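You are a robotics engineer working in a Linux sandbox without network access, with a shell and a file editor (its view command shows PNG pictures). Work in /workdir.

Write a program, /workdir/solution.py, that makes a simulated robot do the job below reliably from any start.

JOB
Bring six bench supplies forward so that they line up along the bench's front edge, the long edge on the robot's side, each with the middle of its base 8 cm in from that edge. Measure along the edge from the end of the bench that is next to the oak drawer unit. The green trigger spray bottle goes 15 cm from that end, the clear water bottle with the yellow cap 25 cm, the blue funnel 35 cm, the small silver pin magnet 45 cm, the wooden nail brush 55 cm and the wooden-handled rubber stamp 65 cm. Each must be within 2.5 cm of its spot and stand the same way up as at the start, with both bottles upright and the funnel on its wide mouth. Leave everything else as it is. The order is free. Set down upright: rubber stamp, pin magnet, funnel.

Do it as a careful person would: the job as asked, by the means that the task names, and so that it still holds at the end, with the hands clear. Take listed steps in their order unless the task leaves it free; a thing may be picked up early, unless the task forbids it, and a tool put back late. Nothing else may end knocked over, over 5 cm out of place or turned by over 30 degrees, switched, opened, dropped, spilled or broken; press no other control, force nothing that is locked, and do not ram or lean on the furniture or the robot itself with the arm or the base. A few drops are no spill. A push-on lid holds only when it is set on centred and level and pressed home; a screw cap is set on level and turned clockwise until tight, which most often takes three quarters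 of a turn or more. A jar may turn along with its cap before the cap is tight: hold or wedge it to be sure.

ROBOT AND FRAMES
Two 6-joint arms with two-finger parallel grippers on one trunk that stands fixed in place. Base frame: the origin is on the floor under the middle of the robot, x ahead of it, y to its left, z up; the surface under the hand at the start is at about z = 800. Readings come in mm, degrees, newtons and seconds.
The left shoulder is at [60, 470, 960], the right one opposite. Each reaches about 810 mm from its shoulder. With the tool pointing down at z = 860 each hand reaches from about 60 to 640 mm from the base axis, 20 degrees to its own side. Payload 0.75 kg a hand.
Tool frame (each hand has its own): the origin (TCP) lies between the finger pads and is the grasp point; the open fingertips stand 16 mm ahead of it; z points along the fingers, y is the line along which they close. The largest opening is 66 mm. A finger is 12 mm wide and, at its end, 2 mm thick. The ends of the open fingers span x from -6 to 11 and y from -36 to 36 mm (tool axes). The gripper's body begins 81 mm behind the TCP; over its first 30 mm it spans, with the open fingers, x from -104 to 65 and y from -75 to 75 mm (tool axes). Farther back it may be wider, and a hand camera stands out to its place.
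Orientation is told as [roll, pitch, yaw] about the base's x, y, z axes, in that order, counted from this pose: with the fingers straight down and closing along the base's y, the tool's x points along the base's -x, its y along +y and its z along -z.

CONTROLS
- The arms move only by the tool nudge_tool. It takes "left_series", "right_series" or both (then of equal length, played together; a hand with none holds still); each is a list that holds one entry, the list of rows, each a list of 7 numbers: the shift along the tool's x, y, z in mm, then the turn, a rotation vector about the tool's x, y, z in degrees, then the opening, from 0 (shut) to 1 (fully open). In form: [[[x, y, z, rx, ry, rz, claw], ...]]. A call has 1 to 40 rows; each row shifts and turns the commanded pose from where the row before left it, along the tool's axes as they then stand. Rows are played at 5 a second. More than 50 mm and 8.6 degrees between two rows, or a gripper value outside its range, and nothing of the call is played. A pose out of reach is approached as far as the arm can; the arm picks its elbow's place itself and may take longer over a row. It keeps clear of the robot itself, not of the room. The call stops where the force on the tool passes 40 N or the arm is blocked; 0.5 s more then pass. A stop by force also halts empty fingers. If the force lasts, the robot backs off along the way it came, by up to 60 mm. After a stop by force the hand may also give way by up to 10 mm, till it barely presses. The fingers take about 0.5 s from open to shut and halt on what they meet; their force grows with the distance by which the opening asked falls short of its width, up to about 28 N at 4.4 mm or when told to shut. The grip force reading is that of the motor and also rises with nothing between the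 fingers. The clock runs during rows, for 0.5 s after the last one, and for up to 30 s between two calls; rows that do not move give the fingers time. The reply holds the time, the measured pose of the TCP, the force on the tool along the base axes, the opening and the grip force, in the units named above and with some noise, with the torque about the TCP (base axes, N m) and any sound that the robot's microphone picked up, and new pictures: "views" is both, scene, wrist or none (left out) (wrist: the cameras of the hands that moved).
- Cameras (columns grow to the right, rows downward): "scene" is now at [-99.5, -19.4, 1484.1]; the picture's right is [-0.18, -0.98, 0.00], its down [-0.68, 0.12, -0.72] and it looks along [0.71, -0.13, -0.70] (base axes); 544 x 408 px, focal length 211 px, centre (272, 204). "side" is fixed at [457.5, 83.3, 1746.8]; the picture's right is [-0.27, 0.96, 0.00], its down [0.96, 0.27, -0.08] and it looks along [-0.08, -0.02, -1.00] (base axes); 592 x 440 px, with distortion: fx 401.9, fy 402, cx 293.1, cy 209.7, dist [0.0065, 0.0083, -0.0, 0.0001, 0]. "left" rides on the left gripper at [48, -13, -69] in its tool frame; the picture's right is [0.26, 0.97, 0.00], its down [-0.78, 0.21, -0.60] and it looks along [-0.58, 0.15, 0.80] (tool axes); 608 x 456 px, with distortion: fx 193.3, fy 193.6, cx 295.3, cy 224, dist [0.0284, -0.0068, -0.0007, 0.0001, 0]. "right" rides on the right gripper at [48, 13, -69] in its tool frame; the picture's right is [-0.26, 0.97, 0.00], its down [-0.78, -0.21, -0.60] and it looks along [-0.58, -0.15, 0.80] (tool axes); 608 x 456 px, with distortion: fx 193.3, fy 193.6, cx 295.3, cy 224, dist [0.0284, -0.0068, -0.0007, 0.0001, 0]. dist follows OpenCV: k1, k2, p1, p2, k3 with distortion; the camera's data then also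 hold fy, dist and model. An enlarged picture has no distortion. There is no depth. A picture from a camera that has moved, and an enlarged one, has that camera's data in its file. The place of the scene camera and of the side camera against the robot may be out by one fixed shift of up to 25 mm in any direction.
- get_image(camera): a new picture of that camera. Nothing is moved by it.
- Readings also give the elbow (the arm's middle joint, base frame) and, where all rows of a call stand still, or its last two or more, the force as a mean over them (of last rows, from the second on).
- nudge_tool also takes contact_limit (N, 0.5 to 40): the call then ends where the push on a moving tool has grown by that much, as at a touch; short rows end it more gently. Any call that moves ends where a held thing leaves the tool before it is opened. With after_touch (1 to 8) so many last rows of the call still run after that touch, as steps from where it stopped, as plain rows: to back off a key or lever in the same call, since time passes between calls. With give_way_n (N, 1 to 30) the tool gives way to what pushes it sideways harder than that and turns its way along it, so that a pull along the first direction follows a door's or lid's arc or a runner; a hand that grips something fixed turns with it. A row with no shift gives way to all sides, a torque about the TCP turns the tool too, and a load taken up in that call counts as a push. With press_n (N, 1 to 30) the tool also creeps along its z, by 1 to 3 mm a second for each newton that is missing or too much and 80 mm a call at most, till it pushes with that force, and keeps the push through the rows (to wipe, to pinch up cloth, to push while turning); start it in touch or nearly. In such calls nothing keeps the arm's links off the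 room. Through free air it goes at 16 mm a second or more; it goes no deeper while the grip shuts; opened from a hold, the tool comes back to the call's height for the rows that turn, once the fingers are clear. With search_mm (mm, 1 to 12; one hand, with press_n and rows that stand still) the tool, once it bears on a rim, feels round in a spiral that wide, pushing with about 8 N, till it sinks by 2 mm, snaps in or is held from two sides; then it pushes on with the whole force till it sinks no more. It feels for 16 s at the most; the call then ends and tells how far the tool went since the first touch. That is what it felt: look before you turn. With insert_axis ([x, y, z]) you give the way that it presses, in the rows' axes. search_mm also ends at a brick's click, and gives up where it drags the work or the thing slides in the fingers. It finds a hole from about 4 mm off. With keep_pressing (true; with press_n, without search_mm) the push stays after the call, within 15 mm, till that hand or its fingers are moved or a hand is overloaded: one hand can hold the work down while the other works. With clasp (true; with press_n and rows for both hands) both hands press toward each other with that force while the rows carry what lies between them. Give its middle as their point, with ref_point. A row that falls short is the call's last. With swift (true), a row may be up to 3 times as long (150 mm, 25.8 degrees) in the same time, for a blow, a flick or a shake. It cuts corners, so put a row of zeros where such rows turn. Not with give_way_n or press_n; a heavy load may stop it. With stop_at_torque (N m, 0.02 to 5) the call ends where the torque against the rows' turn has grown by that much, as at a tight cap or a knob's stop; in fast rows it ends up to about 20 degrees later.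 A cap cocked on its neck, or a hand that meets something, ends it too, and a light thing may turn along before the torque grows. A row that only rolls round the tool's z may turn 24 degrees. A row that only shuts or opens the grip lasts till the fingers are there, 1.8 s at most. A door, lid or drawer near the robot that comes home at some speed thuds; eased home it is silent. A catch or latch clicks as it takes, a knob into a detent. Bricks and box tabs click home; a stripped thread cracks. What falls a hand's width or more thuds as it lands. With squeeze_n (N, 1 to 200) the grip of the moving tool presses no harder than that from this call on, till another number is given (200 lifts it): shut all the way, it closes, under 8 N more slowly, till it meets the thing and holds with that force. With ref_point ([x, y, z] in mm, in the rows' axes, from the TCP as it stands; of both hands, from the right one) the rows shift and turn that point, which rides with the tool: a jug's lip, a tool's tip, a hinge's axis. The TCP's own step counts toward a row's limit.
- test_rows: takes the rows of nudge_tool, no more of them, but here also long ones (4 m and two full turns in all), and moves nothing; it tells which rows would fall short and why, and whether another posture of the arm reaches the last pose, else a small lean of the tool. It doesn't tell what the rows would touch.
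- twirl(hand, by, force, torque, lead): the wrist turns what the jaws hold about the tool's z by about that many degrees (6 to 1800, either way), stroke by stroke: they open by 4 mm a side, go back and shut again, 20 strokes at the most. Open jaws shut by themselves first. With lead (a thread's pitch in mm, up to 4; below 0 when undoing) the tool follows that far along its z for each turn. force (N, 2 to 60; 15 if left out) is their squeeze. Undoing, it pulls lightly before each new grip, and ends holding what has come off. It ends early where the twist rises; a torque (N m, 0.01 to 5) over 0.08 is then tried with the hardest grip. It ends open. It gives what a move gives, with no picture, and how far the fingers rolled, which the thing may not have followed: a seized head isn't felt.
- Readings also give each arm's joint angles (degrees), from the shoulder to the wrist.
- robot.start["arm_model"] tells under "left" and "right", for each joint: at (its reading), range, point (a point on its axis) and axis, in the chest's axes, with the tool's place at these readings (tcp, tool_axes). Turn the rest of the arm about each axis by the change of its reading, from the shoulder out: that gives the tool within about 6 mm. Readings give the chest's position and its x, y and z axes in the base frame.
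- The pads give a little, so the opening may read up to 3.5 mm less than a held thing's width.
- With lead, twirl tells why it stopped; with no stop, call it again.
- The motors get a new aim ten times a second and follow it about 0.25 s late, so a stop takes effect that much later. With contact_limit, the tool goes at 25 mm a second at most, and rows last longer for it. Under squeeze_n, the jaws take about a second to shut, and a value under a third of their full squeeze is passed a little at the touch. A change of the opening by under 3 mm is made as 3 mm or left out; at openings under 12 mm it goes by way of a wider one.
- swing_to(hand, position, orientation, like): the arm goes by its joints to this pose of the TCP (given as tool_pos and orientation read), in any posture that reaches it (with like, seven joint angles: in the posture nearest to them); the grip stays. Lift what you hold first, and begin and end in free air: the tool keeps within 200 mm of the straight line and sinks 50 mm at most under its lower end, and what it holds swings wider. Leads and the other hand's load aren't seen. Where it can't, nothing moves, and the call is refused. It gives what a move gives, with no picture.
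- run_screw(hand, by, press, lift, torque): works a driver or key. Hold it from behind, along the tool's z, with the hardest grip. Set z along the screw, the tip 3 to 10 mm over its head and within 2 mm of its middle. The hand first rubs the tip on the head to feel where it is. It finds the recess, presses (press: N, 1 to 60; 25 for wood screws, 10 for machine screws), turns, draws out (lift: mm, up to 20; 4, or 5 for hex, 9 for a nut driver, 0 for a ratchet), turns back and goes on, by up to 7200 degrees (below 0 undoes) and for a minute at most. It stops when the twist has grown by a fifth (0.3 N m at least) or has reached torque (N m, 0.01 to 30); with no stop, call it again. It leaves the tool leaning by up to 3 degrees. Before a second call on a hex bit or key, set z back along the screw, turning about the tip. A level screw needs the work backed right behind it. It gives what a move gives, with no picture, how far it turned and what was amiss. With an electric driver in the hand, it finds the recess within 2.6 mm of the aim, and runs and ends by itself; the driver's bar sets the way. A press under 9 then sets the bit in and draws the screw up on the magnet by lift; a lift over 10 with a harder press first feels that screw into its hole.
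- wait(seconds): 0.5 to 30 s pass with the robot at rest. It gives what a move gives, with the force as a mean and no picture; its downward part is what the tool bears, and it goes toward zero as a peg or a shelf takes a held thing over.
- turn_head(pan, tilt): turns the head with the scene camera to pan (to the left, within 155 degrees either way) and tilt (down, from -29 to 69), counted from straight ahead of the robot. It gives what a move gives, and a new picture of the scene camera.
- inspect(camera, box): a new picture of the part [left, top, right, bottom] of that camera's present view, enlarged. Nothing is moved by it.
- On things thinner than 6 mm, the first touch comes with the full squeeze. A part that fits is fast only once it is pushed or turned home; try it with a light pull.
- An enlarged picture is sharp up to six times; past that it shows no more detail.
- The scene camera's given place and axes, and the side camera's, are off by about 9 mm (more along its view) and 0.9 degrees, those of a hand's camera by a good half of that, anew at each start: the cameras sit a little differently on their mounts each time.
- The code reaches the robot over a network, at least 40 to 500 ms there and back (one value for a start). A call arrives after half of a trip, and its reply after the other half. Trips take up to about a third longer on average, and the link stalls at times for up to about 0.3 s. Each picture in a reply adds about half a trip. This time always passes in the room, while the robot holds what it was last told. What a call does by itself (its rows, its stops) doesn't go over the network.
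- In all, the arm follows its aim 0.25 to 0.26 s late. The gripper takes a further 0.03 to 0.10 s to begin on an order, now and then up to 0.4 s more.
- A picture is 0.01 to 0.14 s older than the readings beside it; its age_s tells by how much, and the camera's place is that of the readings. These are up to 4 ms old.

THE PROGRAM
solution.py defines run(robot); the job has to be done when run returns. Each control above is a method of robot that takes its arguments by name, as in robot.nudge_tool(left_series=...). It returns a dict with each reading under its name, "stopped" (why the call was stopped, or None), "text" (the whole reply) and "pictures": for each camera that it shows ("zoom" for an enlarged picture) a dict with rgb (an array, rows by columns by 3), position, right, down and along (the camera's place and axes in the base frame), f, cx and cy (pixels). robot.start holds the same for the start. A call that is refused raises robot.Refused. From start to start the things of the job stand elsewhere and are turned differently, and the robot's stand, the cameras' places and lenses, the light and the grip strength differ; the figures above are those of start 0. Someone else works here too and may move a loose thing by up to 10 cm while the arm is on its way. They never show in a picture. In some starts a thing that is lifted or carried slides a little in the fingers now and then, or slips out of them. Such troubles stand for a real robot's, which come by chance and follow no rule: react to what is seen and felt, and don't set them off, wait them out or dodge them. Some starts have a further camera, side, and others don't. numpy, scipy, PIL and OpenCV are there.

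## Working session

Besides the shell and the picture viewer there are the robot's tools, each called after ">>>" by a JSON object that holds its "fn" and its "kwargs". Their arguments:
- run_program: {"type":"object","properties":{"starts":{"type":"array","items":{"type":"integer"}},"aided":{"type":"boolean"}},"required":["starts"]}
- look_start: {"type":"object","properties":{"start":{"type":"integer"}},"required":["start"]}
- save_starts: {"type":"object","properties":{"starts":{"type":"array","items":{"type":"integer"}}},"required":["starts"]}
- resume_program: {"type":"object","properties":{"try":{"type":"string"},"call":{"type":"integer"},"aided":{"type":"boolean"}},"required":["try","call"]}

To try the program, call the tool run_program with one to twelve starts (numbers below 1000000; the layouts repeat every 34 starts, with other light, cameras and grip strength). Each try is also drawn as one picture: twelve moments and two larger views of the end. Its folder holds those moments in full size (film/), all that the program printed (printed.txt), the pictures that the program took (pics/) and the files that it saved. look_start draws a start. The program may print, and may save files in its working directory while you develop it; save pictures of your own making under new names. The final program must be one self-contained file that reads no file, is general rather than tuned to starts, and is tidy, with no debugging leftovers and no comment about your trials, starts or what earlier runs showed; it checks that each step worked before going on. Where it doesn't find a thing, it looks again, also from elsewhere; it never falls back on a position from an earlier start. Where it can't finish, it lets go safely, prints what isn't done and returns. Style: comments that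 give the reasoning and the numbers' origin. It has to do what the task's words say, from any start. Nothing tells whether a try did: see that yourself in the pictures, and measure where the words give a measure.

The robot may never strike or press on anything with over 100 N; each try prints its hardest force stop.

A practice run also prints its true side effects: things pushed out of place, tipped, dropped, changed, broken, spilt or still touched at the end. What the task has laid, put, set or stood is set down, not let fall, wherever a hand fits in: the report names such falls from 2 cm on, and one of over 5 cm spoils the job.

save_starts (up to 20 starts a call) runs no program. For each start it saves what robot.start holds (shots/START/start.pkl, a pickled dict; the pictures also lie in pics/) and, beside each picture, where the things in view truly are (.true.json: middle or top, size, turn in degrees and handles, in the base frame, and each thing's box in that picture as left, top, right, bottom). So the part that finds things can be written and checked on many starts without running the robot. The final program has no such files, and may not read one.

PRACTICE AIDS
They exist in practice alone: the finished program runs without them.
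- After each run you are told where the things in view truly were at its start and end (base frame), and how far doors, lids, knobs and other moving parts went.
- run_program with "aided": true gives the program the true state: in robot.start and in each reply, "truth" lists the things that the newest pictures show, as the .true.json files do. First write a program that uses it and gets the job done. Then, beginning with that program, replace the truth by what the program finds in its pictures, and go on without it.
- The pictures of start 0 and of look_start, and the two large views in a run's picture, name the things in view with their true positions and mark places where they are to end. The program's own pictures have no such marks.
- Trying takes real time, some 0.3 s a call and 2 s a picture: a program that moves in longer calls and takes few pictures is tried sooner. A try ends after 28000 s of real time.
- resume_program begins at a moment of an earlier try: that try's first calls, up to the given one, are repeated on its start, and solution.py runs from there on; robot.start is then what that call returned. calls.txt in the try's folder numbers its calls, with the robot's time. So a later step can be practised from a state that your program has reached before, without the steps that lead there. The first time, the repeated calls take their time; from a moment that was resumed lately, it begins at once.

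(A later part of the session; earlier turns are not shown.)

>>> {"fn": "run_program", "kwargs": {"starts": [7171,8173,8183,7161,3075,7164]}}

```text
start 7171: the program ran to its end; ended at 451 s after 309 calls; force stops 0; side effects: none; picture: runs/034_start7171/film.png
truly, at the start (base frame, mm): nail brush middle [454.0, 129.0, 817.0], turned -90.0 degrees; laminate bench middle [810.0, 800.0, 400.0], turned -90.0 degrees; rubber stamp middle [467.0, 287.0, 839.0], turned -90.0 degrees; steel pin magnet middle [603.0, 300.0, 813.0], turned -173.0 degrees; trigger spray bottle middle [618.0, -77.0, 912.0], turned -90.0 degrees; water bottle middle [550.0, 40.0, 906.0], turned -90.0 degrees; funnel middle [650.0, 170.0, 862.0], turned -90.0 degrees; lid middle [550.0, 40.0, 1010.0], turned -90.0 degrees; spray bottle trigger middle [618.0, -46.0, 980.0], turned to -0.0 degrees (shut 0.0, open 20.0)
truly, at the end (base frame, mm): nail brush middle [352.0, 247.0, 817.0], turned -80.0 degrees; laminate bench middle [810.0, 800.0, 400.0], turned -90.0 degrees; rubber stamp middle [351.0, 348.0, 839.0], turned -91.0 degrees; steel pin magnet middle [351.0, 148.0, 813.0], turned -144.0 degrees; trigger spray bottle middle [359.0, -151.0, 912.0], turned -159.0 degrees; water bottle middle [351.0, -55.0, 906.0], turned -81.0 degrees; funnel middle [343.0, 47.0, 862.0], turned -140.0 degrees; spray bottle trigger middle [388.0, -140.0, 980.0], turned to -0.0 degrees (shut 0.0, open 20.0); big amethyst cluster middle [612.0, 577.0, 829.0], turned -90.0 degrees; lid middle [351.0, -55.0, 1010.0], turned -81.0 degrees; pale amethyst middle [659.0, 559.0, 829.0], turned -90.0 degrees
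truly, parts that move: spray bottle trigger turns from 0 (shut) to 20 (open) degrees: -0 at the start, -0 to -0 on the way, -0 at the end; ultrasonic bath timer knob turns from 0 (shut) to 270 (open) degrees: 0 at the start, 0 to 0 on the way, 0 at the end

start 8173: the program ran to its end; ended at 433 s after 281 calls; force stops 0; side effects: none; picture: runs/034_start8173/film.png
truly, at the start (base frame, mm): nail brush middle [363.0, 58.0, 817.0], turned -90.0 degrees; laminate bench middle [810.0, 750.0, 400.0], turned -90.0 degrees; rubber stamp middle [531.0, 232.0, 839.0], turned -90.0 degrees; steel pin magnet middle [531.0, 158.0, 813.0], turned -23.0 degrees; trigger spray bottle middle [630.0, -146.0, 912.0], turned -90.0 degrees; water bottle middle [493.0, -53.0, 906.0], turned -89.0 degrees; funnel middle [650.0, 120.0, 862.0], turned -90.0 degrees; lid middle [493.0, -53.0, 1010.0], turned -89.0 degrees; spray bottle trigger middle [630.0, -115.0, 980.0], turned to -0.0 degrees (shut 0.0, open 20.0)
truly, at the end (base frame, mm): nail brush middle [354.0, 198.0, 817.0], turned -90.0 degrees; laminate bench middle [810.0, 750.0, 400.0], turned -90.0 degrees; rubber stamp middle [355.0, 297.0, 839.0], turned -91.0 degrees; steel pin magnet middle [350.0, 106.0, 813.0], turned -42.0 degrees; trigger spray bottle middle [355.0, -195.0, 912.0], turned -102.0 degrees; water bottle middle [353.0, -104.0, 906.0], turned -89.0 degrees; funnel middle [345.0, -3.0, 862.0], turned -140.0 degrees; spray bottle trigger middle [361.0, -165.0, 980.0], turned to -0.0 degrees (shut 0.0, open 20.0); lid middle [353.0, -104.0, 1010.0], turned -89.0 degrees; big amethyst cluster middle [612.0, 527.0, 829.0], turned -90.0 degrees; pale amethyst middle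 [659.0, 509.0, 829.0], turned -90.0 degrees
truly, parts that move: spray bottle trigger turns from 0 (shut) to 20 (open) degrees: -0 at the start, -0 to -0 on the way, -0 at the end; ultrasonic bath timer knob turns from 0 (shut) to 270 (open) degrees: 0 at the start, 0 to 0 on the way, 0 at the end; ultrasonic bath power button slides from 0 (shut) to 2 (open) mm: -0 at the start, -0 to -0 on the way, -0 at the end

start 8183: the program ran to its end; ended at 406 s after 274 calls; force stops 0; side effects: none; picture: runs/034_start8183/film.png
truly, at the start (base frame, mm): nail brush middle [448.0, 189.0, 817.0], turned -90.0 degrees; laminate bench middle [760.0, 750.0, 400.0], turned -90.0 degrees; rubber stamp middle [402.0, 218.0, 839.0], turned -90.0 degrees; steel pin magnet middle [397.0, 106.0, 813.0], turned 68.0 degrees; trigger spray bottle middle [580.0, -71.0, 912.0], turned -90.0 degrees; water bottle middle [500.0, -10.0, 906.0], turned -90.0 degrees; funnel middle [600.0, 120.0, 862.0], turned -90.0 degrees; lid middle [500.0, -10.0, 1010.0], turned -90.0 degrees; spray bottle trigger middle [580.0, -40.0, 980.0], turned to -0.0 degrees (shut 0.0, open 20.0); big amethyst cluster middle [562.0, 527.0, 829.0], turned -90.0 degrees; pale amethyst middle [609.0, 509.0, 829.0], turned -90.0 degrees; small dark amethyst middle [633.0, 501.0, 818.0], turned -90.0 degrees; measuring jug middle [700.0, -220.0, 872.0], turned -90.0 degrees; field-found quartz middle [746.0, 296.0, 818.0], turned -90.0 degrees; field-found fluorite middle [748.0, 205.0, 818.0], turned -90.0 degrees; long dark amethyst middle [605.0, 559.0, 824.0], turned -90.0 degrees
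truly, at the end (base frame, mm): nail brush middle [301.0, 197.0, 817.0], turned -130.0 degrees; laminate bench middle [760.0, 750.0, 400.0], turned -90.0 degrees; rubber stamp middle [302.0, 295.0, 839.0], turned -80.0 degrees; steel pin magnet middle [300.0, 100.0, 813.0], turned 47.0 degrees; trigger spray bottle middle [294.0, -198.0, 912.0], turned -60.0 degrees; water bottle middle [303.0, -100.0, 906.0], turned -80.0 degrees; funnel middle [295.0, -7.0, 862.0], turned -140.0 degrees; spray bottle trigger middle [279.0, -172.0, 980.0], turned to -0.0 degrees (shut 0.0, open 20.0); lid middle [303.0, -100.0, 1010.0], turned -80.0 degrees; big amethyst cluster middle [562.0, 527.0, 829.0], turned -90.0 degrees; pale amethyst middle [609.0, 509.0, 829.0], turned -90.0 degrees; long dark amethyst middle [605.0, 559.0, 824.0], turned -90.0 degrees; small dark amethyst middle [633.0, 501.0, 818.0], turned -90.0 degrees
truly, parts that move: spray bottle trigger turns from 0 (shut) to 20 (open) degrees: -0 at the start, -0 to -0 on the way, -0 at the end

start 7161: the program ran to its end; ended at 454 s after 270 calls; force stops 0; side effects: none; picture: runs/034_start7161/film.png
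truly, at the start (base frame, mm): nail brush middle [455.0, 158.0, 817.0], turned -90.0 degrees; laminate bench middle [860.0, 800.0, 400.0], turned -90.0 degrees; rubber stamp middle [541.0, 350.0, 839.0], turned -90.0 degrees; steel pin magnet middle [501.0, 234.0, 813.0], turned 133.0 degrees; trigger spray bottle middle [568.0, -130.0, 912.0], turned -90.0 degrees; water bottle middle [617.0, 35.0, 906.0], turned 1.0 degrees; funnel middle [700.0, 170.0, 862.0], turned -90.0 degrees; spray bottle trigger middle [568.0, -99.0, 980.0], turned to -0.0 degrees (shut 0.0, open 20.0); lid middle [617.0, 35.0, 1010.0], turned 1.0 degrees
truly, at the end (base frame, mm): nail brush middle [401.0, 249.0, 817.0], turned -90.0 degrees; laminate bench middle [860.0, 800.0, 400.0], turned -90.0 degrees; rubber stamp middle [401.0, 351.0, 839.0], turned -91.0 degrees; steel pin magnet middle [400.0, 155.0, 813.0], turned 155.0 degrees; trigger spray bottle middle [410.0, -150.0, 912.0], turned -160.0 degrees; water bottle middle [404.0, -52.0, 906.0], turned -60.0 degrees; funnel middle [409.0, 50.0, 862.0], turned -40.0 degrees; spray bottle trigger middle [439.0, -139.0, 980.0], turned to -0.0 degrees (shut 0.0, open 20.0); lid middle [404.0, -52.0, 1010.0], turned -60.0 degrees; big amethyst cluster middle [662.0, 577.0, 829.0], turned -90.0 degrees
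truly, parts that move: spray bottle trigger turns from 0 (shut) to 20 (open) degrees: -0 at the start, -0 to -0 on the way, -0 at the end
Setback: the spray bottle has slid in the fingers.

start 3075: the program ran to its end; ended at 427 s after 251 calls; force stops 0; side effects: none; picture: runs/034_start3075/film.png
truly, at the start (base frame, mm): nail brush middle [477.0, 128.0, 817.0], turned -90.0 degrees; laminate bench middle [860.0, 750.0, 400.0], turned -90.0 degrees; rubber stamp middle [540.0, 287.0, 839.0], turned -90.0 degrees; steel pin magnet middle [530.0, 175.0, 813.0], turned 42.0 degrees; trigger spray bottle middle [505.0, -181.0, 912.0], turned -90.0 degrees; water bottle middle [600.0, -10.0, 906.0], turned -90.0 degrees; funnel middle [700.0, 120.0, 862.0], turned -90.0 degrees; spray bottle trigger middle [505.0, -150.0, 980.0], turned to -0.0 degrees (shut 0.0, open 20.0); lid middle [600.0, -10.0, 1010.0], turned -90.0 degrees
truly, at the end (base frame, mm): nail brush middle [400.0, 202.0, 817.0], turned -114.0 degrees; laminate bench middle [860.0, 750.0, 400.0], turned -90.0 degrees; rubber stamp middle [402.0, 303.0, 839.0], turned -89.0 degrees; steel pin magnet middle [402.0, 106.0, 813.0], turned 33.0 degrees; trigger spray bottle middle [400.0, -200.0, 912.0], turned -91.0 degrees; water bottle middle [405.0, -103.0, 906.0], turned -150.0 degrees; funnel middle [393.0, -1.0, 862.0], turned -140.0 degrees; spray bottle trigger middle [401.0, -169.0, 980.0], turned to -0.0 degrees (shut 0.0, open 20.0); lid middle [405.0, -103.0, 1010.0], turned -150.0 degrees; big amethyst cluster middle [662.0, 527.0, 829.0], turned -90.0 degrees; pale amethyst middle [709.0, 509.0, 829.0], turned -90.0 degrees; long dark amethyst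 middle [705.0, 559.0, 824.0], turned -90.0 degrees
truly, parts that move: spray bottle trigger turns from 0 (shut) to 20 (open) degrees: -0 at the start, -0 to -0 on the way, -0 at the end

start 7164: the program ran to its end; ended at 416 s after 273 calls; force stops 0; side effects: none; picture: runs/034_start7164/film.png
truly, at the start (base frame, mm): nail brush middle [427.0, -6.0, 817.0], turned -90.0 degrees; laminate bench middle [810.0, 750.0, 400.0], turned -90.0 degrees; rubber stamp middle [458.0, 195.0, 839.0], turned -90.0 degrees; steel pin magnet middle [637.0, 251.0, 813.0], turned 157.0 degrees; trigger spray bottle middle [448.0, -176.0, 912.0], turned -90.0 degrees; water bottle middle [550.0, -10.0, 906.0], turned -90.0 degrees; funnel middle [650.0, 120.0, 862.0], turned -90.0 degrees; spray bottle trigger middle [448.0, -145.0, 980.0], turned to -0.0 degrees (shut 0.0, open 20.0); lid middle [550.0, -10.0, 1010.0], turned -90.0 degrees; measuring jug middle [750.0, -220.0, 872.0], turned -90.0 degrees
truly, at the end (base frame, mm): nail brush middle [351.0, 200.0, 817.0], turned 35.0 degrees; laminate bench middle [810.0, 750.0, 400.0], turned -90.0 degrees; rubber stamp middle [353.0, 296.0, 839.0], turned -91.0 degrees; steel pin magnet middle [347.0, 103.0, 813.0], turned 164.0 degrees; trigger spray bottle middle [350.0, -196.0, 912.0], turned -90.0 degrees; water bottle middle [353.0, -98.0, 906.0], turned -131.0 degrees; funnel middle [346.0, -5.0, 862.0], turned -140.0 degrees; spray bottle trigger middle [350.0, -165.0, 980.0], turned to -0.0 degrees (shut 0.0, open 20.0); big amethyst cluster middle [612.0, 527.0, 829.0], turned -90.0 degrees; lid middle [353.0, -98.0, 1010.0], turned -131.0 degrees; pale amethyst middle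 [659.0, 509.0, 829.0], turned -90.0 degrees; long dark amethyst middle [655.0, 559.0, 824.0], turned -90.0 degrees; bismuth crystal middle [622.0, 606.0, 816.0], turned -90.0 degrees; green bismuth note middle [624.0, 620.0, 808.0], its own corners [[601.0, 643.0, 809.0], [596.0, 601.0, 808.0], [648.0, 593.0, 808.0], [646.0, 648.0, 808.0]], 100% lying open; grey and purple jasper middle [719.0, 522.0, 822.0], turned -90.0 degrees
truly, parts that move: spray bottle trigger turns from 0 (shut) to 20 (open) degrees: -0 at the start, -0 to -0 on the way, -0 at the end
```

>>> {"fn": "run_program", "kwargs": {"starts": [9180,9181,9182,9183,9184,9187,9188,9189,9190,9191,9192,9194]}}

```text
start 9180: the program ran to its end; ended at 458 s after 284 calls; force stops 0; side effects: none; picture: runs/035_start9180/film.png
truly, at the start (base frame, mm): nail brush middle [438.0, 161.0, 817.0], turned -90.0 degrees; laminate bench middle [810.0, 750.0, 400.0], turned -90.0 degrees; rubber stamp middle [488.0, 177.0, 839.0], turned -90.0 degrees; steel pin magnet middle [618.0, 276.0, 813.0], turned 164.0 degrees; trigger spray bottle middle [487.0, -179.0, 912.0], turned -90.0 degrees; water bottle middle [550.0, -10.0, 906.0], turned -90.0 degrees; funnel middle [669.0, 150.0, 862.0], turned 0.0 degrees; spray bottle trigger middle [487.0, -148.0, 980.0], turned to -0.0 degrees (shut 0.0, open 20.0); lid middle [550.0, -10.0, 1010.0], turned -90.0 degrees; big amethyst cluster middle [612.0, 527.0, 829.0], turned -90.0 degrees
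truly, at the end (base frame, mm): nail brush middle [351.0, 200.0, 817.0], turned -127.0 degrees; laminate bench middle [810.0, 750.0, 400.0], turned -90.0 degrees; rubber stamp middle [355.0, 295.0, 839.0], turned -90.0 degrees; steel pin magnet middle [352.0, 103.0, 813.0], turned 164.0 degrees; trigger spray bottle middle [351.0, -197.0, 912.0], turned -91.0 degrees; water bottle middle [354.0, -105.0, 906.0], turned -130.0 degrees; funnel middle [365.0, 4.0, 862.0], turned 0.0 degrees; spray bottle trigger middle [351.0, -166.0, 980.0], turned to -0.0 degrees (shut 0.0, open 20.0); lid middle [354.0, -105.0, 1010.0], turned -130.0 degrees; big amethyst cluster middle [612.0, 527.0, 829.0], turned -90.0 degrees; pale amethyst middle [659.0, 509.0, 829.0], turned -90.0 degrees; long dark amethyst middle [655.0, 559.0, 824.0], turned -90.0 degrees
truly, parts that move: spray bottle trigger turns from 0 (shut) to 20 (open) degrees: -0 at the start, -0 to -0 on the way, -0 at the end

start 9181: the program ran to its end; ended at 375 s after 252 calls; force stops 0; side effects: none; picture: runs/035_start9181/film.png
truly, at the start (base frame, mm): nail brush middle [372.0, 85.0, 817.0], turned -90.0 degrees; laminate bench middle [810.0, 700.0, 400.0], turned -90.0 degrees; rubber stamp middle [585.0, 244.0, 839.0], turned -90.0 degrees; steel pin magnet middle [497.0, 188.0, 813.0], turned 177.0 degrees; trigger spray bottle middle [536.0, -201.0, 912.0], turned -90.0 degrees; water bottle middle [550.0, -60.0, 906.0], turned -90.0 degrees; funnel middle [650.0, 70.0, 862.0], turned -90.0 degrees; spray bottle trigger middle [536.0, -170.0, 980.0], turned to -0.0 degrees (shut 0.0, open 20.0); lid middle [550.0, -60.0, 1010.0], turned -90.0 degrees; big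 amethyst cluster middle [612.0, 477.0, 829.0], turned -90.0 degrees; pale amethyst middle [659.0, 459.0, 829.0], turned -90.0 degrees
truly, at the end (base frame, mm): nail brush middle [352.0, 147.0, 817.0], turned -90.0 degrees; laminate bench middle [810.0, 700.0, 400.0], turned -90.0 degrees; rubber stamp middle [353.0, 248.0, 839.0], turned -89.0 degrees; steel pin magnet middle [350.0, 54.0, 813.0], turned -163.0 degrees; trigger spray bottle middle [355.0, -250.0, 912.0], turned -129.0 degrees; water bottle middle [349.0, -151.0, 906.0], turned -159.0 degrees; funnel middle [342.0, -51.0, 862.0], turned -140.0 degrees; spray bottle trigger middle [374.0, -226.0, 980.0], turned to -0.0 degrees (shut 0.0, open 20.0); lid middle [349.0, -151.0, 1010.0], turned -159.0 degrees; big amethyst cluster middle [612.0, 477.0, 829.0], turned -90.0 degrees; pale amethyst middle [659.0, 459.0, 829.0], turned -90.0 degrees; long dark amethyst middle [655.0, 509.0, 824.0], turned -90.0 degrees; bismuth crystal middle [622.0, 556.0, 816.0], turned -90.0 degrees
truly, parts that move: spray bottle trigger turns from 0 (shut) to 20 (open) degrees: -0 at the start, -0 to -0 on the way, -0 at the end

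start 9182: the program ran to its end; ended at 430 s after 293 calls; force stops 0; side effects: none; picture: runs/035_start9182/film.png
truly, at the start (base frame, mm): nail brush middle [342.0, 108.0, 817.0], turned -90.0 degrees; laminate bench middle [760.0, 700.0, 400.0], turned -90.0 degrees; rubber stamp middle [630.0, 199.0, 839.0], turned -90.0 degrees; steel pin magnet middle [431.0, 151.0, 813.0], turned -173.0 degrees; trigger spray bottle middle [504.0, -208.0, 912.0], turned -90.0 degrees; water bottle middle [494.0, -2.0, 906.0], turned -90.0 degrees; funnel middle [600.0, 70.0, 862.0], turned -90.0 degrees; spray bottle trigger middle [504.0, -177.0, 980.0], turned to -0.0 degrees (shut 0.0, open 20.0); lid middle [494.0, -2.0, 1010.0], turned -90.0 degrees; measuring jug middle [700.0, -270.0, 872.0], turned -90.0 degrees
truly, at the end (base frame, mm): nail brush middle [300.0, 146.0, 817.0], turned -90.0 degrees; laminate bench middle [760.0, 700.0, 400.0], turned -90.0 degrees; rubber stamp middle [302.0, 243.0, 839.0], turned -170.0 degrees; steel pin magnet middle [300.0, 51.0, 813.0], turned -163.0 degrees; trigger spray bottle middle [310.0, -248.0, 912.0], turned -137.0 degrees; water bottle middle [299.0, -152.0, 906.0], turned -90.0 degrees; funnel middle [294.0, -56.0, 862.0], turned -140.0 degrees; spray bottle trigger middle [332.0, -227.0, 980.0], turned to -0.0 degrees (shut 0.0, open 20.0); lid middle [299.0, -152.0, 1010.0], turned -90.0 degrees; big amethyst cluster middle [562.0, 477.0, 829.0], turned -90.0 degrees; pale amethyst middle [609.0, 459.0, 829.0], turned -90.0 degrees; long dark amethyst middle [605.0, 509.0, 824.0], turned -90.0 degrees; small dark amethyst middle [633.0, 451.0, 818.0], turned -90.0 degrees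; alabaster slab middle [609.0, 570.0, 814.0], turned -90.0 degrees; grey and purple jasper middle [669.0, 472.0, 822.0], turned -90.0 degrees; peach stilbite on basalt middle [568.0, 632.0, 820.0], turned -90.0 degrees
truly, parts that move: spray bottle trigger turns from 0 (shut) to 20 (open) degrees: -0 at the start, -0 to -0 on the way, -0 at the end
Setback: the right arm did not finish its move (stopped in row 8 (right hand): the held thing left the tool).
Setback: the right arm did not finish its move (stopped in row 3 (right hand): the held thing left the tool).

start 9183: the program ran to its end; ended at 388 s after 233 calls; force stops 0; side effects: none; picture: runs/035_start9183/film.png
truly, at the start (base frame, mm): nail brush middle [515.0, 187.0, 817.0], turned -90.0 degrees; laminate bench middle [810.0, 750.0, 400.0], turned -90.0 degrees; rubber stamp middle [491.0, 383.0, 839.0], turned -90.0 degrees; steel pin magnet middle [506.0, 272.0, 813.0], turned -30.0 degrees; trigger spray bottle middle [463.0, -109.0, 912.0], turned -90.0 degrees; water bottle middle [550.0, -10.0, 906.0], turned -90.0 degrees; funnel middle [650.0, 120.0, 862.0], turned -90.0 degrees; spray bottle trigger middle [463.0, -78.0, 980.0], turned to -0.0 degrees (shut 0.0, open 20.0); lid middle [550.0, -10.0, 1010.0], turned -90.0 degrees; big amethyst cluster middle [612.0, 527.0, 829.0], turned -90.0 degrees; pale amethyst middle [659.0, 509.0, 829.0], turned -90.0 degrees; small dark amethyst middle [683.0, 501.0, 818.0], turned -90.0 degrees; long dark amethyst middle [655.0, 559.0, 824.0], turned -90.0 degrees; small bismuth bar middle [603.0, 599.0, 812.0], turned -90.0 degrees; bismuth crystal middle [622.0, 606.0, 816.0], turned -90.0 degrees; green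 bismuth note middle [624.0, 620.0, 808.0], its own corners [[601.0, 643.0, 809.0], [596.0, 601.0, 808.0], [648.0, 593.0, 808.0], [646.0, 647.0, 808.0]], 100% lying open
truly, at the end (base frame, mm): nail brush middle [350.0, 198.0, 817.0], turned -90.0 degrees; laminate bench middle [810.0, 750.0, 400.0], turned -90.0 degrees; rubber stamp middle [352.0, 296.0, 839.0], turned -90.0 degrees; steel pin magnet middle [349.0, 104.0, 813.0], turned -29.0 degrees; trigger spray bottle middle [351.0, -195.0, 912.0], turned -91.0 degrees; water bottle middle [352.0, -106.0, 906.0], turned -128.0 degrees; funnel middle [357.0, -3.0, 862.0], turned -40.0 degrees; spray bottle trigger middle [351.0, -164.0, 980.0], turned to -0.0 degrees (shut 0.0, open 20.0); lid middle [352.0, -106.0, 1010.0], turned -128.0 degrees; big amethyst cluster middle [612.0, 527.0, 829.0], turned -90.0 degrees; pale amethyst middle [659.0, 509.0, 829.0], turned -90.0 degrees; small bismuth bar middle [603.0, 599.0, 812.0], turned -90.0 degrees; long dark amethyst middle [655.0, 559.0, 824.0], turned -90.0 degrees; small dark amethyst middle [683.0, 501.0, 818.0], turned -90.0 degrees; bismuth crystal middle [622.0, 606.0, 816.0], turned -90.0 degrees
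truly, parts that move: spray bottle trigger turns from 0 (shut) to 20 (open) degrees: -0 at the start, -0 to -0 on the way, -0 at the end

start 9184: the program ran to its end; ended at 395 s after 248 calls; force stops 0; side effects: none; picture: runs/035_start9184/film.png
truly, at the start (base frame, mm): nail brush middle [360.0, 48.0, 817.0], turned -90.0 degrees; laminate bench middle [810.0, 700.0, 400.0], turned -90.0 degrees; rubber stamp middle [581.0, 361.0, 839.0], turned -90.0 degrees; steel pin magnet middle [444.0, 208.0, 813.0], turned -151.0 degrees; trigger spray bottle middle [597.0, -244.0, 912.0], turned -90.0 degrees; water bottle middle [550.0, -60.0, 906.0], turned -90.0 degrees; funnel middle [650.0, 70.0, 862.0], turned -90.0 degrees; lid middle [550.0, -60.0, 1010.0], turned -90.0 degrees; spray bottle trigger middle [597.0, -213.0, 980.0], turned to -0.0 degrees (shut 0.0, open 20.0); big amethyst cluster middle [612.0, 477.0, 829.0], turned -90.0 degrees
truly, at the end (base frame, mm): nail brush middle [350.0, 141.0, 817.0], turned -100.0 degrees; laminate bench middle [810.0, 700.0, 400.0], turned -90.0 degrees; rubber stamp middle [353.0, 246.0, 839.0], turned -90.0 degrees; steel pin magnet middle [352.0, 51.0, 813.0], turned -141.0 degrees; trigger spray bottle middle [357.0, -254.0, 912.0], turned -169.0 degrees; water bottle middle [351.0, -159.0, 906.0], turned -100.0 degrees; funnel middle [341.0, -54.0, 862.0], turned -147.0 degrees; spray bottle trigger middle [387.0, -248.0, 980.0], turned to -0.0 degrees (shut 0.0, open 20.0); lid middle [351.0, -159.0, 1010.0], turned -100.0 degrees; big amethyst cluster middle [612.0, 477.0, 829.0], turned -90.0 degrees; small bismuth bar middle [603.0, 549.0, 812.0], turned -90.0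 degrees; pale amethyst middle [659.0, 459.0, 829.0], turned -90.0 degrees; bismuth crystal middle [622.0, 556.0, 816.0], turned -90.0 degrees; long dark amethyst middle [655.0, 509.0, 824.0], turned -90.0 degrees; green bismuth note middle [624.0, 570.0, 808.0], its own corners [[601.0, 593.0, 809.0], [596.0, 551.0, 808.0], [648.0, 543.0, 808.0], [646.0, 598.0, 808.0]], 100% lying open; small dark amethyst middle [683.0, 451.0, 818.0], turned -90.0 degrees
truly, parts that move: spray bottle trigger turns from 0 (shut) to 20 (open) degrees: -0 at the start, -0 to -0 on the way, -0 at the end

start 9187: the program ran to its end; ended at 350 s after 236 calls; force stops 0; side effects: none; picture: runs/035_start9187/film.png
truly, at the start (base frame, mm): nail brush middle [354.0, 69.0, 817.0], turned -90.0 degrees; laminate bench middle [760.0, 700.0, 400.0], turned -90.0 degrees; rubber stamp middle [528.0, 318.0, 839.0], turned -90.0 degrees; steel pin magnet middle [394.0, 154.0, 813.0], turned -39.0 degrees; trigger spray bottle middle [443.0, -260.0, 912.0], turned -90.0 degrees; water bottle middle [500.0, -60.0, 906.0], turned -90.0 degrees; funnel middle [600.0, 70.0, 862.0], turned -90.0 degrees; lid middle [500.0, -60.0, 1010.0], turned -90.0 degrees; spray bottle trigger middle [443.0, -229.0, 980.0], turned to -0.0 degrees (shut 0.0, open 20.0)
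truly, at the end (base frame, mm): nail brush middle [301.0, 149.0, 817.0], turned -79.0 degrees; laminate bench middle [760.0, 700.0, 400.0], turned -90.0 degrees; rubber stamp middle [302.0, 245.0, 839.0], turned -90.0 degrees; steel pin magnet middle [303.0, 50.0, 813.0], turned -19.0 degrees; trigger spray bottle middle [301.0, -253.0, 912.0], turned -90.0 degrees; water bottle middle [298.0, -148.0, 906.0], turned -149.0 degrees; funnel middle [295.0, -51.0, 862.0], turned -140.0 degrees; spray bottle trigger middle [301.0, -222.0, 980.0], turned to -0.0 degrees (shut 0.0, open 20.0); lid middle [298.0, -148.0, 1010.0], turned -149.0 degrees; big amethyst cluster middle [562.0, 477.0, 829.0], turned -90.0 degrees; pale amethyst middle [609.0, 459.0, 829.0], turned -90.0 degrees; long dark amethyst middle [605.0, 509.0, 824.0], turned -90.0 degrees; bismuth crystal middle [572.0, 556.0, 816.0], turned -90.0 degrees; green bismuth note middle [574.0, 570.0, 808.0], its own corners [[551.0, 593.0, 809.0], [546.0, 551.0, 808.0], [598.0, 543.0, 808.0], [596.0, 597.0, 808.0]], 100% lying open; small dark amethyst middle [633.0, 451.0, 818.0], turned -90.0 degrees; alabaster slab middle [609.0, 570.0, 814.0], turned -90.0 degrees
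truly, parts that move: spray bottle trigger turns from 0 (shut) to 20 (open) degrees: -0 at the start, -0 to -0 on the way, -0 at the end

start 9188: the program ran to its end; ended at 342 s after 238 calls; force stops 0; side effects: none; picture: runs/035_start9188/film.png
truly, at the start (base frame, mm): nail brush middle [352.0, 225.0, 817.0], turned -90.0 degrees; laminate bench middle [760.0, 800.0, 400.0], turned -90.0 degrees; rubber stamp middle [640.0, 332.0, 839.0], turned -90.0 degrees; steel pin magnet middle [490.0, 338.0, 813.0], turned -45.0 degrees; trigger spray bottle middle [428.0, -35.0, 912.0], turned -90.0 degrees; water bottle middle [500.0, 40.0, 906.0], turned -90.0 degrees; funnel middle [598.0, 171.0, 862.0], turned -180.0 degrees; spray bottle trigger middle [428.0, -4.0, 980.0], turned to -0.0 degrees (shut 0.0, open 20.0); lid middle [500.0, 40.0, 1010.0], turned -90.0 degrees
truly, at the end (base frame, mm): nail brush middle [303.0, 248.0, 817.0], turned -90.0 degrees; laminate bench middle [760.0, 800.0, 400.0], turned -90.0 degrees; rubber stamp middle [303.0, 349.0, 839.0], turned -170.0 degrees; steel pin magnet middle [300.0, 153.0, 813.0], turned -45.0 degrees; trigger spray bottle middle [302.0, -145.0, 912.0], turned -91.0 degrees; water bottle middle [302.0, -55.0, 906.0], turned -130.0 degrees; funnel middle [289.0, 52.0, 862.0], turned -166.0 degrees; big amethyst cluster middle [562.0, 577.0, 829.0], turned -90.0 degrees; pale amethyst middle [609.0, 559.0, 829.0], turned -90.0 degrees; spray bottle trigger middle [302.0, -114.0, 980.0], turned to -0.0 degrees (shut 0.0, open 20.0); long dark amethyst middle [605.0, 609.0, 824.0], turned -90.0 degrees; small bismuth bar middle [553.0, 649.0, 812.0], turned -90.0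 degrees; grey and purple jasper middle [669.0, 572.0, 822.0], turned -90.0 degrees; bismuth crystal middle [572.0, 656.0, 816.0], turned -90.0 degrees; lid middle [302.0, -55.0, 1010.0], turned -130.0 degrees
truly, parts that move: spray bottle trigger turns from 0 (shut) to 20 (open) degrees: -0 at the start, -0 to -0 on the way, -0 at the end

start 9189: the program ran to its end; ended at 535 s after 317 calls; force stops 0; side effects: none; picture: runs/035_start9189/film.png
truly, at the start (base frame, mm): nail brush middle [440.0, 159.0, 817.0], turned -90.0 degrees; laminate bench middle [860.0, 800.0, 400.0], turned -90.0 degrees; rubber stamp middle [585.0, 191.0, 839.0], turned -90.0 degrees; steel pin magnet middle [627.0, 270.0, 813.0], turned -161.0 degrees; trigger spray bottle middle [498.0, -7.0, 912.0], turned -90.0 degrees; water bottle middle [600.0, 40.0, 906.0], turned -90.0 degrees; funnel middle [700.0, 170.0, 862.0], turned -90.0 degrees; lid middle [600.0, 40.0, 1010.0], turned -90.0 degrees
truly, at the end (base frame, mm): nail brush middle [402.0, 247.0, 817.0], turned -91.0 degrees; laminate bench middle [860.0, 800.0, 400.0], turned -90.0 degrees; rubber stamp middle [401.0, 349.0, 839.0], turned -90.0 degrees; steel pin magnet middle [399.0, 150.0, 813.0], turned -111.0 degrees; trigger spray bottle middle [410.0, -151.0, 912.0], turned -170.0 degrees; water bottle middle [402.0, -54.0, 906.0], turned -139.0 degrees; funnel middle [390.0, 60.0, 862.0], turned -175.0 degrees; spray bottle trigger middle [440.0, -145.0, 980.0], turned to -0.0 degrees (shut 0.0, open 20.0); lid middle [402.0, -54.0, 1010.0], turned -139.0 degrees
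truly, parts that move: spray bottle trigger turns from 0 (shut) to 20 (open) degrees: -0 at the start, -0 to -0 on the way, -0 at the end
Setback: the nail brush is not where it was.
Setback: the nail brush is not where it was.
Setback: the funnel has slid in the fingers.

start 9190: the program ran to its end; ended at 413 s after 269 calls; force stops 0; side effects: none; picture: runs/035_start9190/film.png
truly, at the start (base frame, mm): nail brush middle [406.0, 47.0, 817.0], turned -90.0 degrees; laminate bench middle [760.0, 700.0, 400.0], turned -90.0 degrees; rubber stamp middle [405.0, 325.0, 839.0], turned -90.0 degrees; steel pin magnet middle [620.0, 189.0, 813.0], turned -11.0 degrees; trigger spray bottle middle [509.0, -146.0, 912.0], turned -90.0 degrees; water bottle middle [385.0, -99.0, 906.0], turned -180.0 degrees; funnel middle [600.0, 70.0, 862.0], turned -90.0 degrees; lid middle [385.0, -99.0, 1010.0], turned -180.0 degrees; spray bottle trigger middle [509.0, -115.0, 980.0], turned to -0.0 degrees (shut 0.0, open 20.0)
truly, at the end (base frame, mm): nail brush middle [300.0, 152.0, 817.0], turned 40.0 degrees; laminate bench middle [760.0, 700.0, 400.0], turned -90.0 degrees; rubber stamp middle [302.0, 252.0, 839.0], turned -90.0 degrees; steel pin magnet middle [301.0, 57.0, 813.0], turned -41.0 degrees; trigger spray bottle middle [300.0, -243.0, 912.0], turned -91.0 degrees; water bottle middle [303.0, -150.0, 906.0], turned -179.0 degrees; funnel middle [293.0, -54.0, 862.0], turned -140.0 degrees; spray bottle trigger middle [301.0, -212.0, 980.0], turned to -0.0 degrees (shut 0.0, open 20.0); lid middle [303.0, -150.0, 1010.0], turned -179.0 degrees; big amethyst cluster middle [562.0, 477.0, 829.0], turned -90.0 degrees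; pale amethyst middle [609.0, 459.0, 829.0], turned -90.0 degrees; small bismuth bar middle [553.0, 549.0, 812.0], turned -90.0 degrees; long dark amethyst middle [605.0, 509.0, 824.0], turned -90.0 degrees; bismuth crystal middle [572.0, 556.0, 816.0], turned -90.0 degrees; small dark amethyst middle [633.0, 451.0, 818.0], turned -90.0 degrees; green bismuth note middle [574.0, 570.0, 808.0], its own corners [[551.0, 593.0, 809.0], [546.0, 551.0, 808.0], [598.0, 543.0, 808.0], [596.0, 597.0, 808.0]], 100% lying open
truly, parts that move: spray bottle trigger turns from 0 (shut) to 20 (open) degrees: -0 at the start, -0 to -0 on the way, -0 at the end

start 9191: the program ran to its end; ended at 402 s after 241 calls; force stops 0; side effects: none; picture: runs/035_start9191/film.png
truly, at the start (base frame, mm): nail brush middle [368.0, 43.0, 817.0], turned -90.0 degrees; laminate bench middle [810.0, 750.0, 400.0], turned -90.0 degrees; rubber stamp middle [462.0, 409.0, 839.0], turned -90.0 degrees; steel pin magnet middle [630.0, 241.0, 813.0], turned -155.0 degrees; trigger spray bottle middle [528.0, -136.0, 912.0], turned -90.0 degrees; water bottle middle [550.0, -10.0, 906.0], turned -90.0 degrees; funnel middle [635.0, 126.0, 862.0], turned 90.0 degrees; spray bottle trigger middle [528.0, -105.0, 980.0], turned to -0.0 degrees (shut 0.0, open 20.0); lid middle [550.0, -10.0, 1010.0], turned -90.0 degrees
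truly, at the end (base frame, mm): nail brush middle [350.0, 199.0, 817.0], turned -90.0 degrees; laminate bench middle [810.0, 750.0, 400.0], turned -90.0 degrees; rubber stamp middle [352.0, 298.0, 839.0], turned -89.0 degrees; steel pin magnet middle [351.0, 102.0, 813.0], turned 176.0 degrees; trigger spray bottle middle [358.0, -196.0, 912.0], turned -131.0 degrees; water bottle middle [348.0, -107.0, 906.0], turned -50.0 degrees; funnel middle [358.0, 10.0, 862.0], turned 50.0 degrees; spray bottle trigger middle [378.0, -173.0, 980.0], turned to -0.0 degrees (shut 0.0, open 20.0); lid middle [348.0, -107.0, 1010.0], turned -50.0 degrees; big amethyst cluster middle [612.0, 527.0, 829.0], turned -90.0 degrees; pale amethyst middle [659.0, 509.0, 829.0], turned -90.0 degrees; small bismuth bar middle [603.0, 599.0, 812.0], turned -90.0 degrees; long dark amethyst middle [655.0, 559.0, 824.0], turned -90.0 degrees; small dark amethyst middle [683.0, 501.0, 818.0], turned -90.0 degrees; bismuth crystal middle [622.0, 606.0, 816.0], turned -90.0 degrees
truly, parts that move: spray bottle trigger turns from 0 (shut) to 20 (open) degrees: -0 at the start, -0 to -0 on the way, -0 at the end

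start 9192: the program ran to its end; ended at 426 s after 258 calls; force stops 0; side effects: none; picture: runs/035_start9192/film.png
truly, at the start (base frame, mm): nail brush middle [489.0, 215.0, 817.0], turned -90.0 degrees; laminate bench middle [810.0, 800.0, 400.0], turned -90.0 degrees; rubber stamp middle [652.0, 344.0, 839.0], turned -90.0 degrees; steel pin magnet middle [440.0, 254.0, 813.0], turned -24.0 degrees; trigger spray bottle middle [492.0, -54.0, 912.0], turned -90.0 degrees; water bottle middle [504.0, 48.0, 906.0], turned 90.0 degrees; funnel middle [650.0, 170.0, 862.0], turned -90.0 degrees; spray bottle trigger middle [492.0, -23.0, 980.0], turned to -0.0 degrees (shut 0.0, open 20.0); lid middle [504.0, 48.0, 1010.0], turned 90.0 degrees
truly, at the end (base frame, mm): nail brush middle [350.0, 249.0, 817.0], turned -120.0 degrees; laminate bench middle [810.0, 800.0, 400.0], turned -90.0 degrees; rubber stamp middle [355.0, 347.0, 839.0], turned -90.0 degrees; steel pin magnet middle [350.0, 151.0, 813.0], turned -23.0 degrees; trigger spray bottle middle [360.0, -153.0, 912.0], turned -159.0 degrees; water bottle middle [349.0, -53.0, 906.0], turned 90.0 degrees; funnel middle [345.0, 48.0, 862.0], turned -138.0 degrees; spray bottle trigger middle [389.0, -142.0, 980.0], turned to -0.0 degrees (shut 0.0, open 20.0); big amethyst cluster middle [612.0, 577.0, 829.0], turned -90.0 degrees; lid middle [349.0, -53.0, 1010.0], turned 90.0 degrees; pale amethyst middle [659.0, 559.0, 829.0], turned -90.0 degrees
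truly, parts that move: spray bottle trigger turns from 0 (shut) to 20 (open) degrees: -0 at the start, -0 to -0 on the way, -0 at the end
Setback: the nail brush is not where it was.

start 9194: the program ran to its end; ended at 424 s after 276 calls; force stops 0; side effects: water bottle was let fall 5 cm into its place; picture: runs/035_start9194/film.png
truly, at the start (base frame, mm): nail brush middle [390.0, 12.0, 817.0], turned -90.0 degrees; laminate bench middle [810.0, 700.0, 400.0], turned -90.0 degrees; rubber stamp middle [676.0, 272.0, 839.0], turned -90.0 degrees; steel pin magnet middle [617.0, 253.0, 813.0], turned -26.0 degrees; trigger spray bottle middle [538.0, -265.0, 912.0], turned -90.0 degrees; water bottle middle [465.0, -112.0, 906.0], turned 179.0 degrees; funnel middle [650.0, 70.0, 862.0], turned -90.0 degrees; lid middle [465.0, -112.0, 1010.0], turned 179.0 degrees; spray bottle trigger middle [538.0, -234.0, 980.0], turned to -0.0 degrees (shut 0.0, open 20.0)
truly, at the end (base frame, mm): nail brush middle [353.0, 147.0, 817.0], turned -90.0 degrees; laminate bench middle [810.0, 700.0, 400.0], turned -90.0 degrees; rubber stamp middle [351.0, 247.0, 839.0], turned -170.0 degrees; steel pin magnet middle [350.0, 53.0, 813.0], turned -75.0 degrees; trigger spray bottle middle [357.0, -248.0, 912.0], turned -130.0 degrees; water bottle middle [349.0, -154.0, 906.0], turned -159.0 degrees; funnel middle [344.0, -52.0, 862.0], turned -140.0 degrees; spray bottle trigger middle [377.0, -225.0, 980.0], turned to -0.0 degrees (shut 0.0, open 20.0); lid middle [349.0, -154.0, 1010.0], turned -159.0 degrees; big amethyst cluster middle [612.0, 477.0, 829.0], turned -90.0 degrees; pale amethyst middle [659.0, 459.0, 829.0], turned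 -90.0 degrees; long dark amethyst middle [655.0, 509.0, 824.0], turned -90.0 degrees; small dark amethyst middle [683.0, 451.0, 818.0], turned -90.0 degrees; alabaster slab middle [659.0, 570.0, 814.0], turned -90.0 degrees; peach stilbite on basalt middle [618.0, 632.0, 820.0], turned -90.0 degrees
truly, parts that move: spray bottle trigger turns from 0 (shut) to 20 (open) degrees: -0 at the start, -0 to -0 on the way, -0 at the end
```

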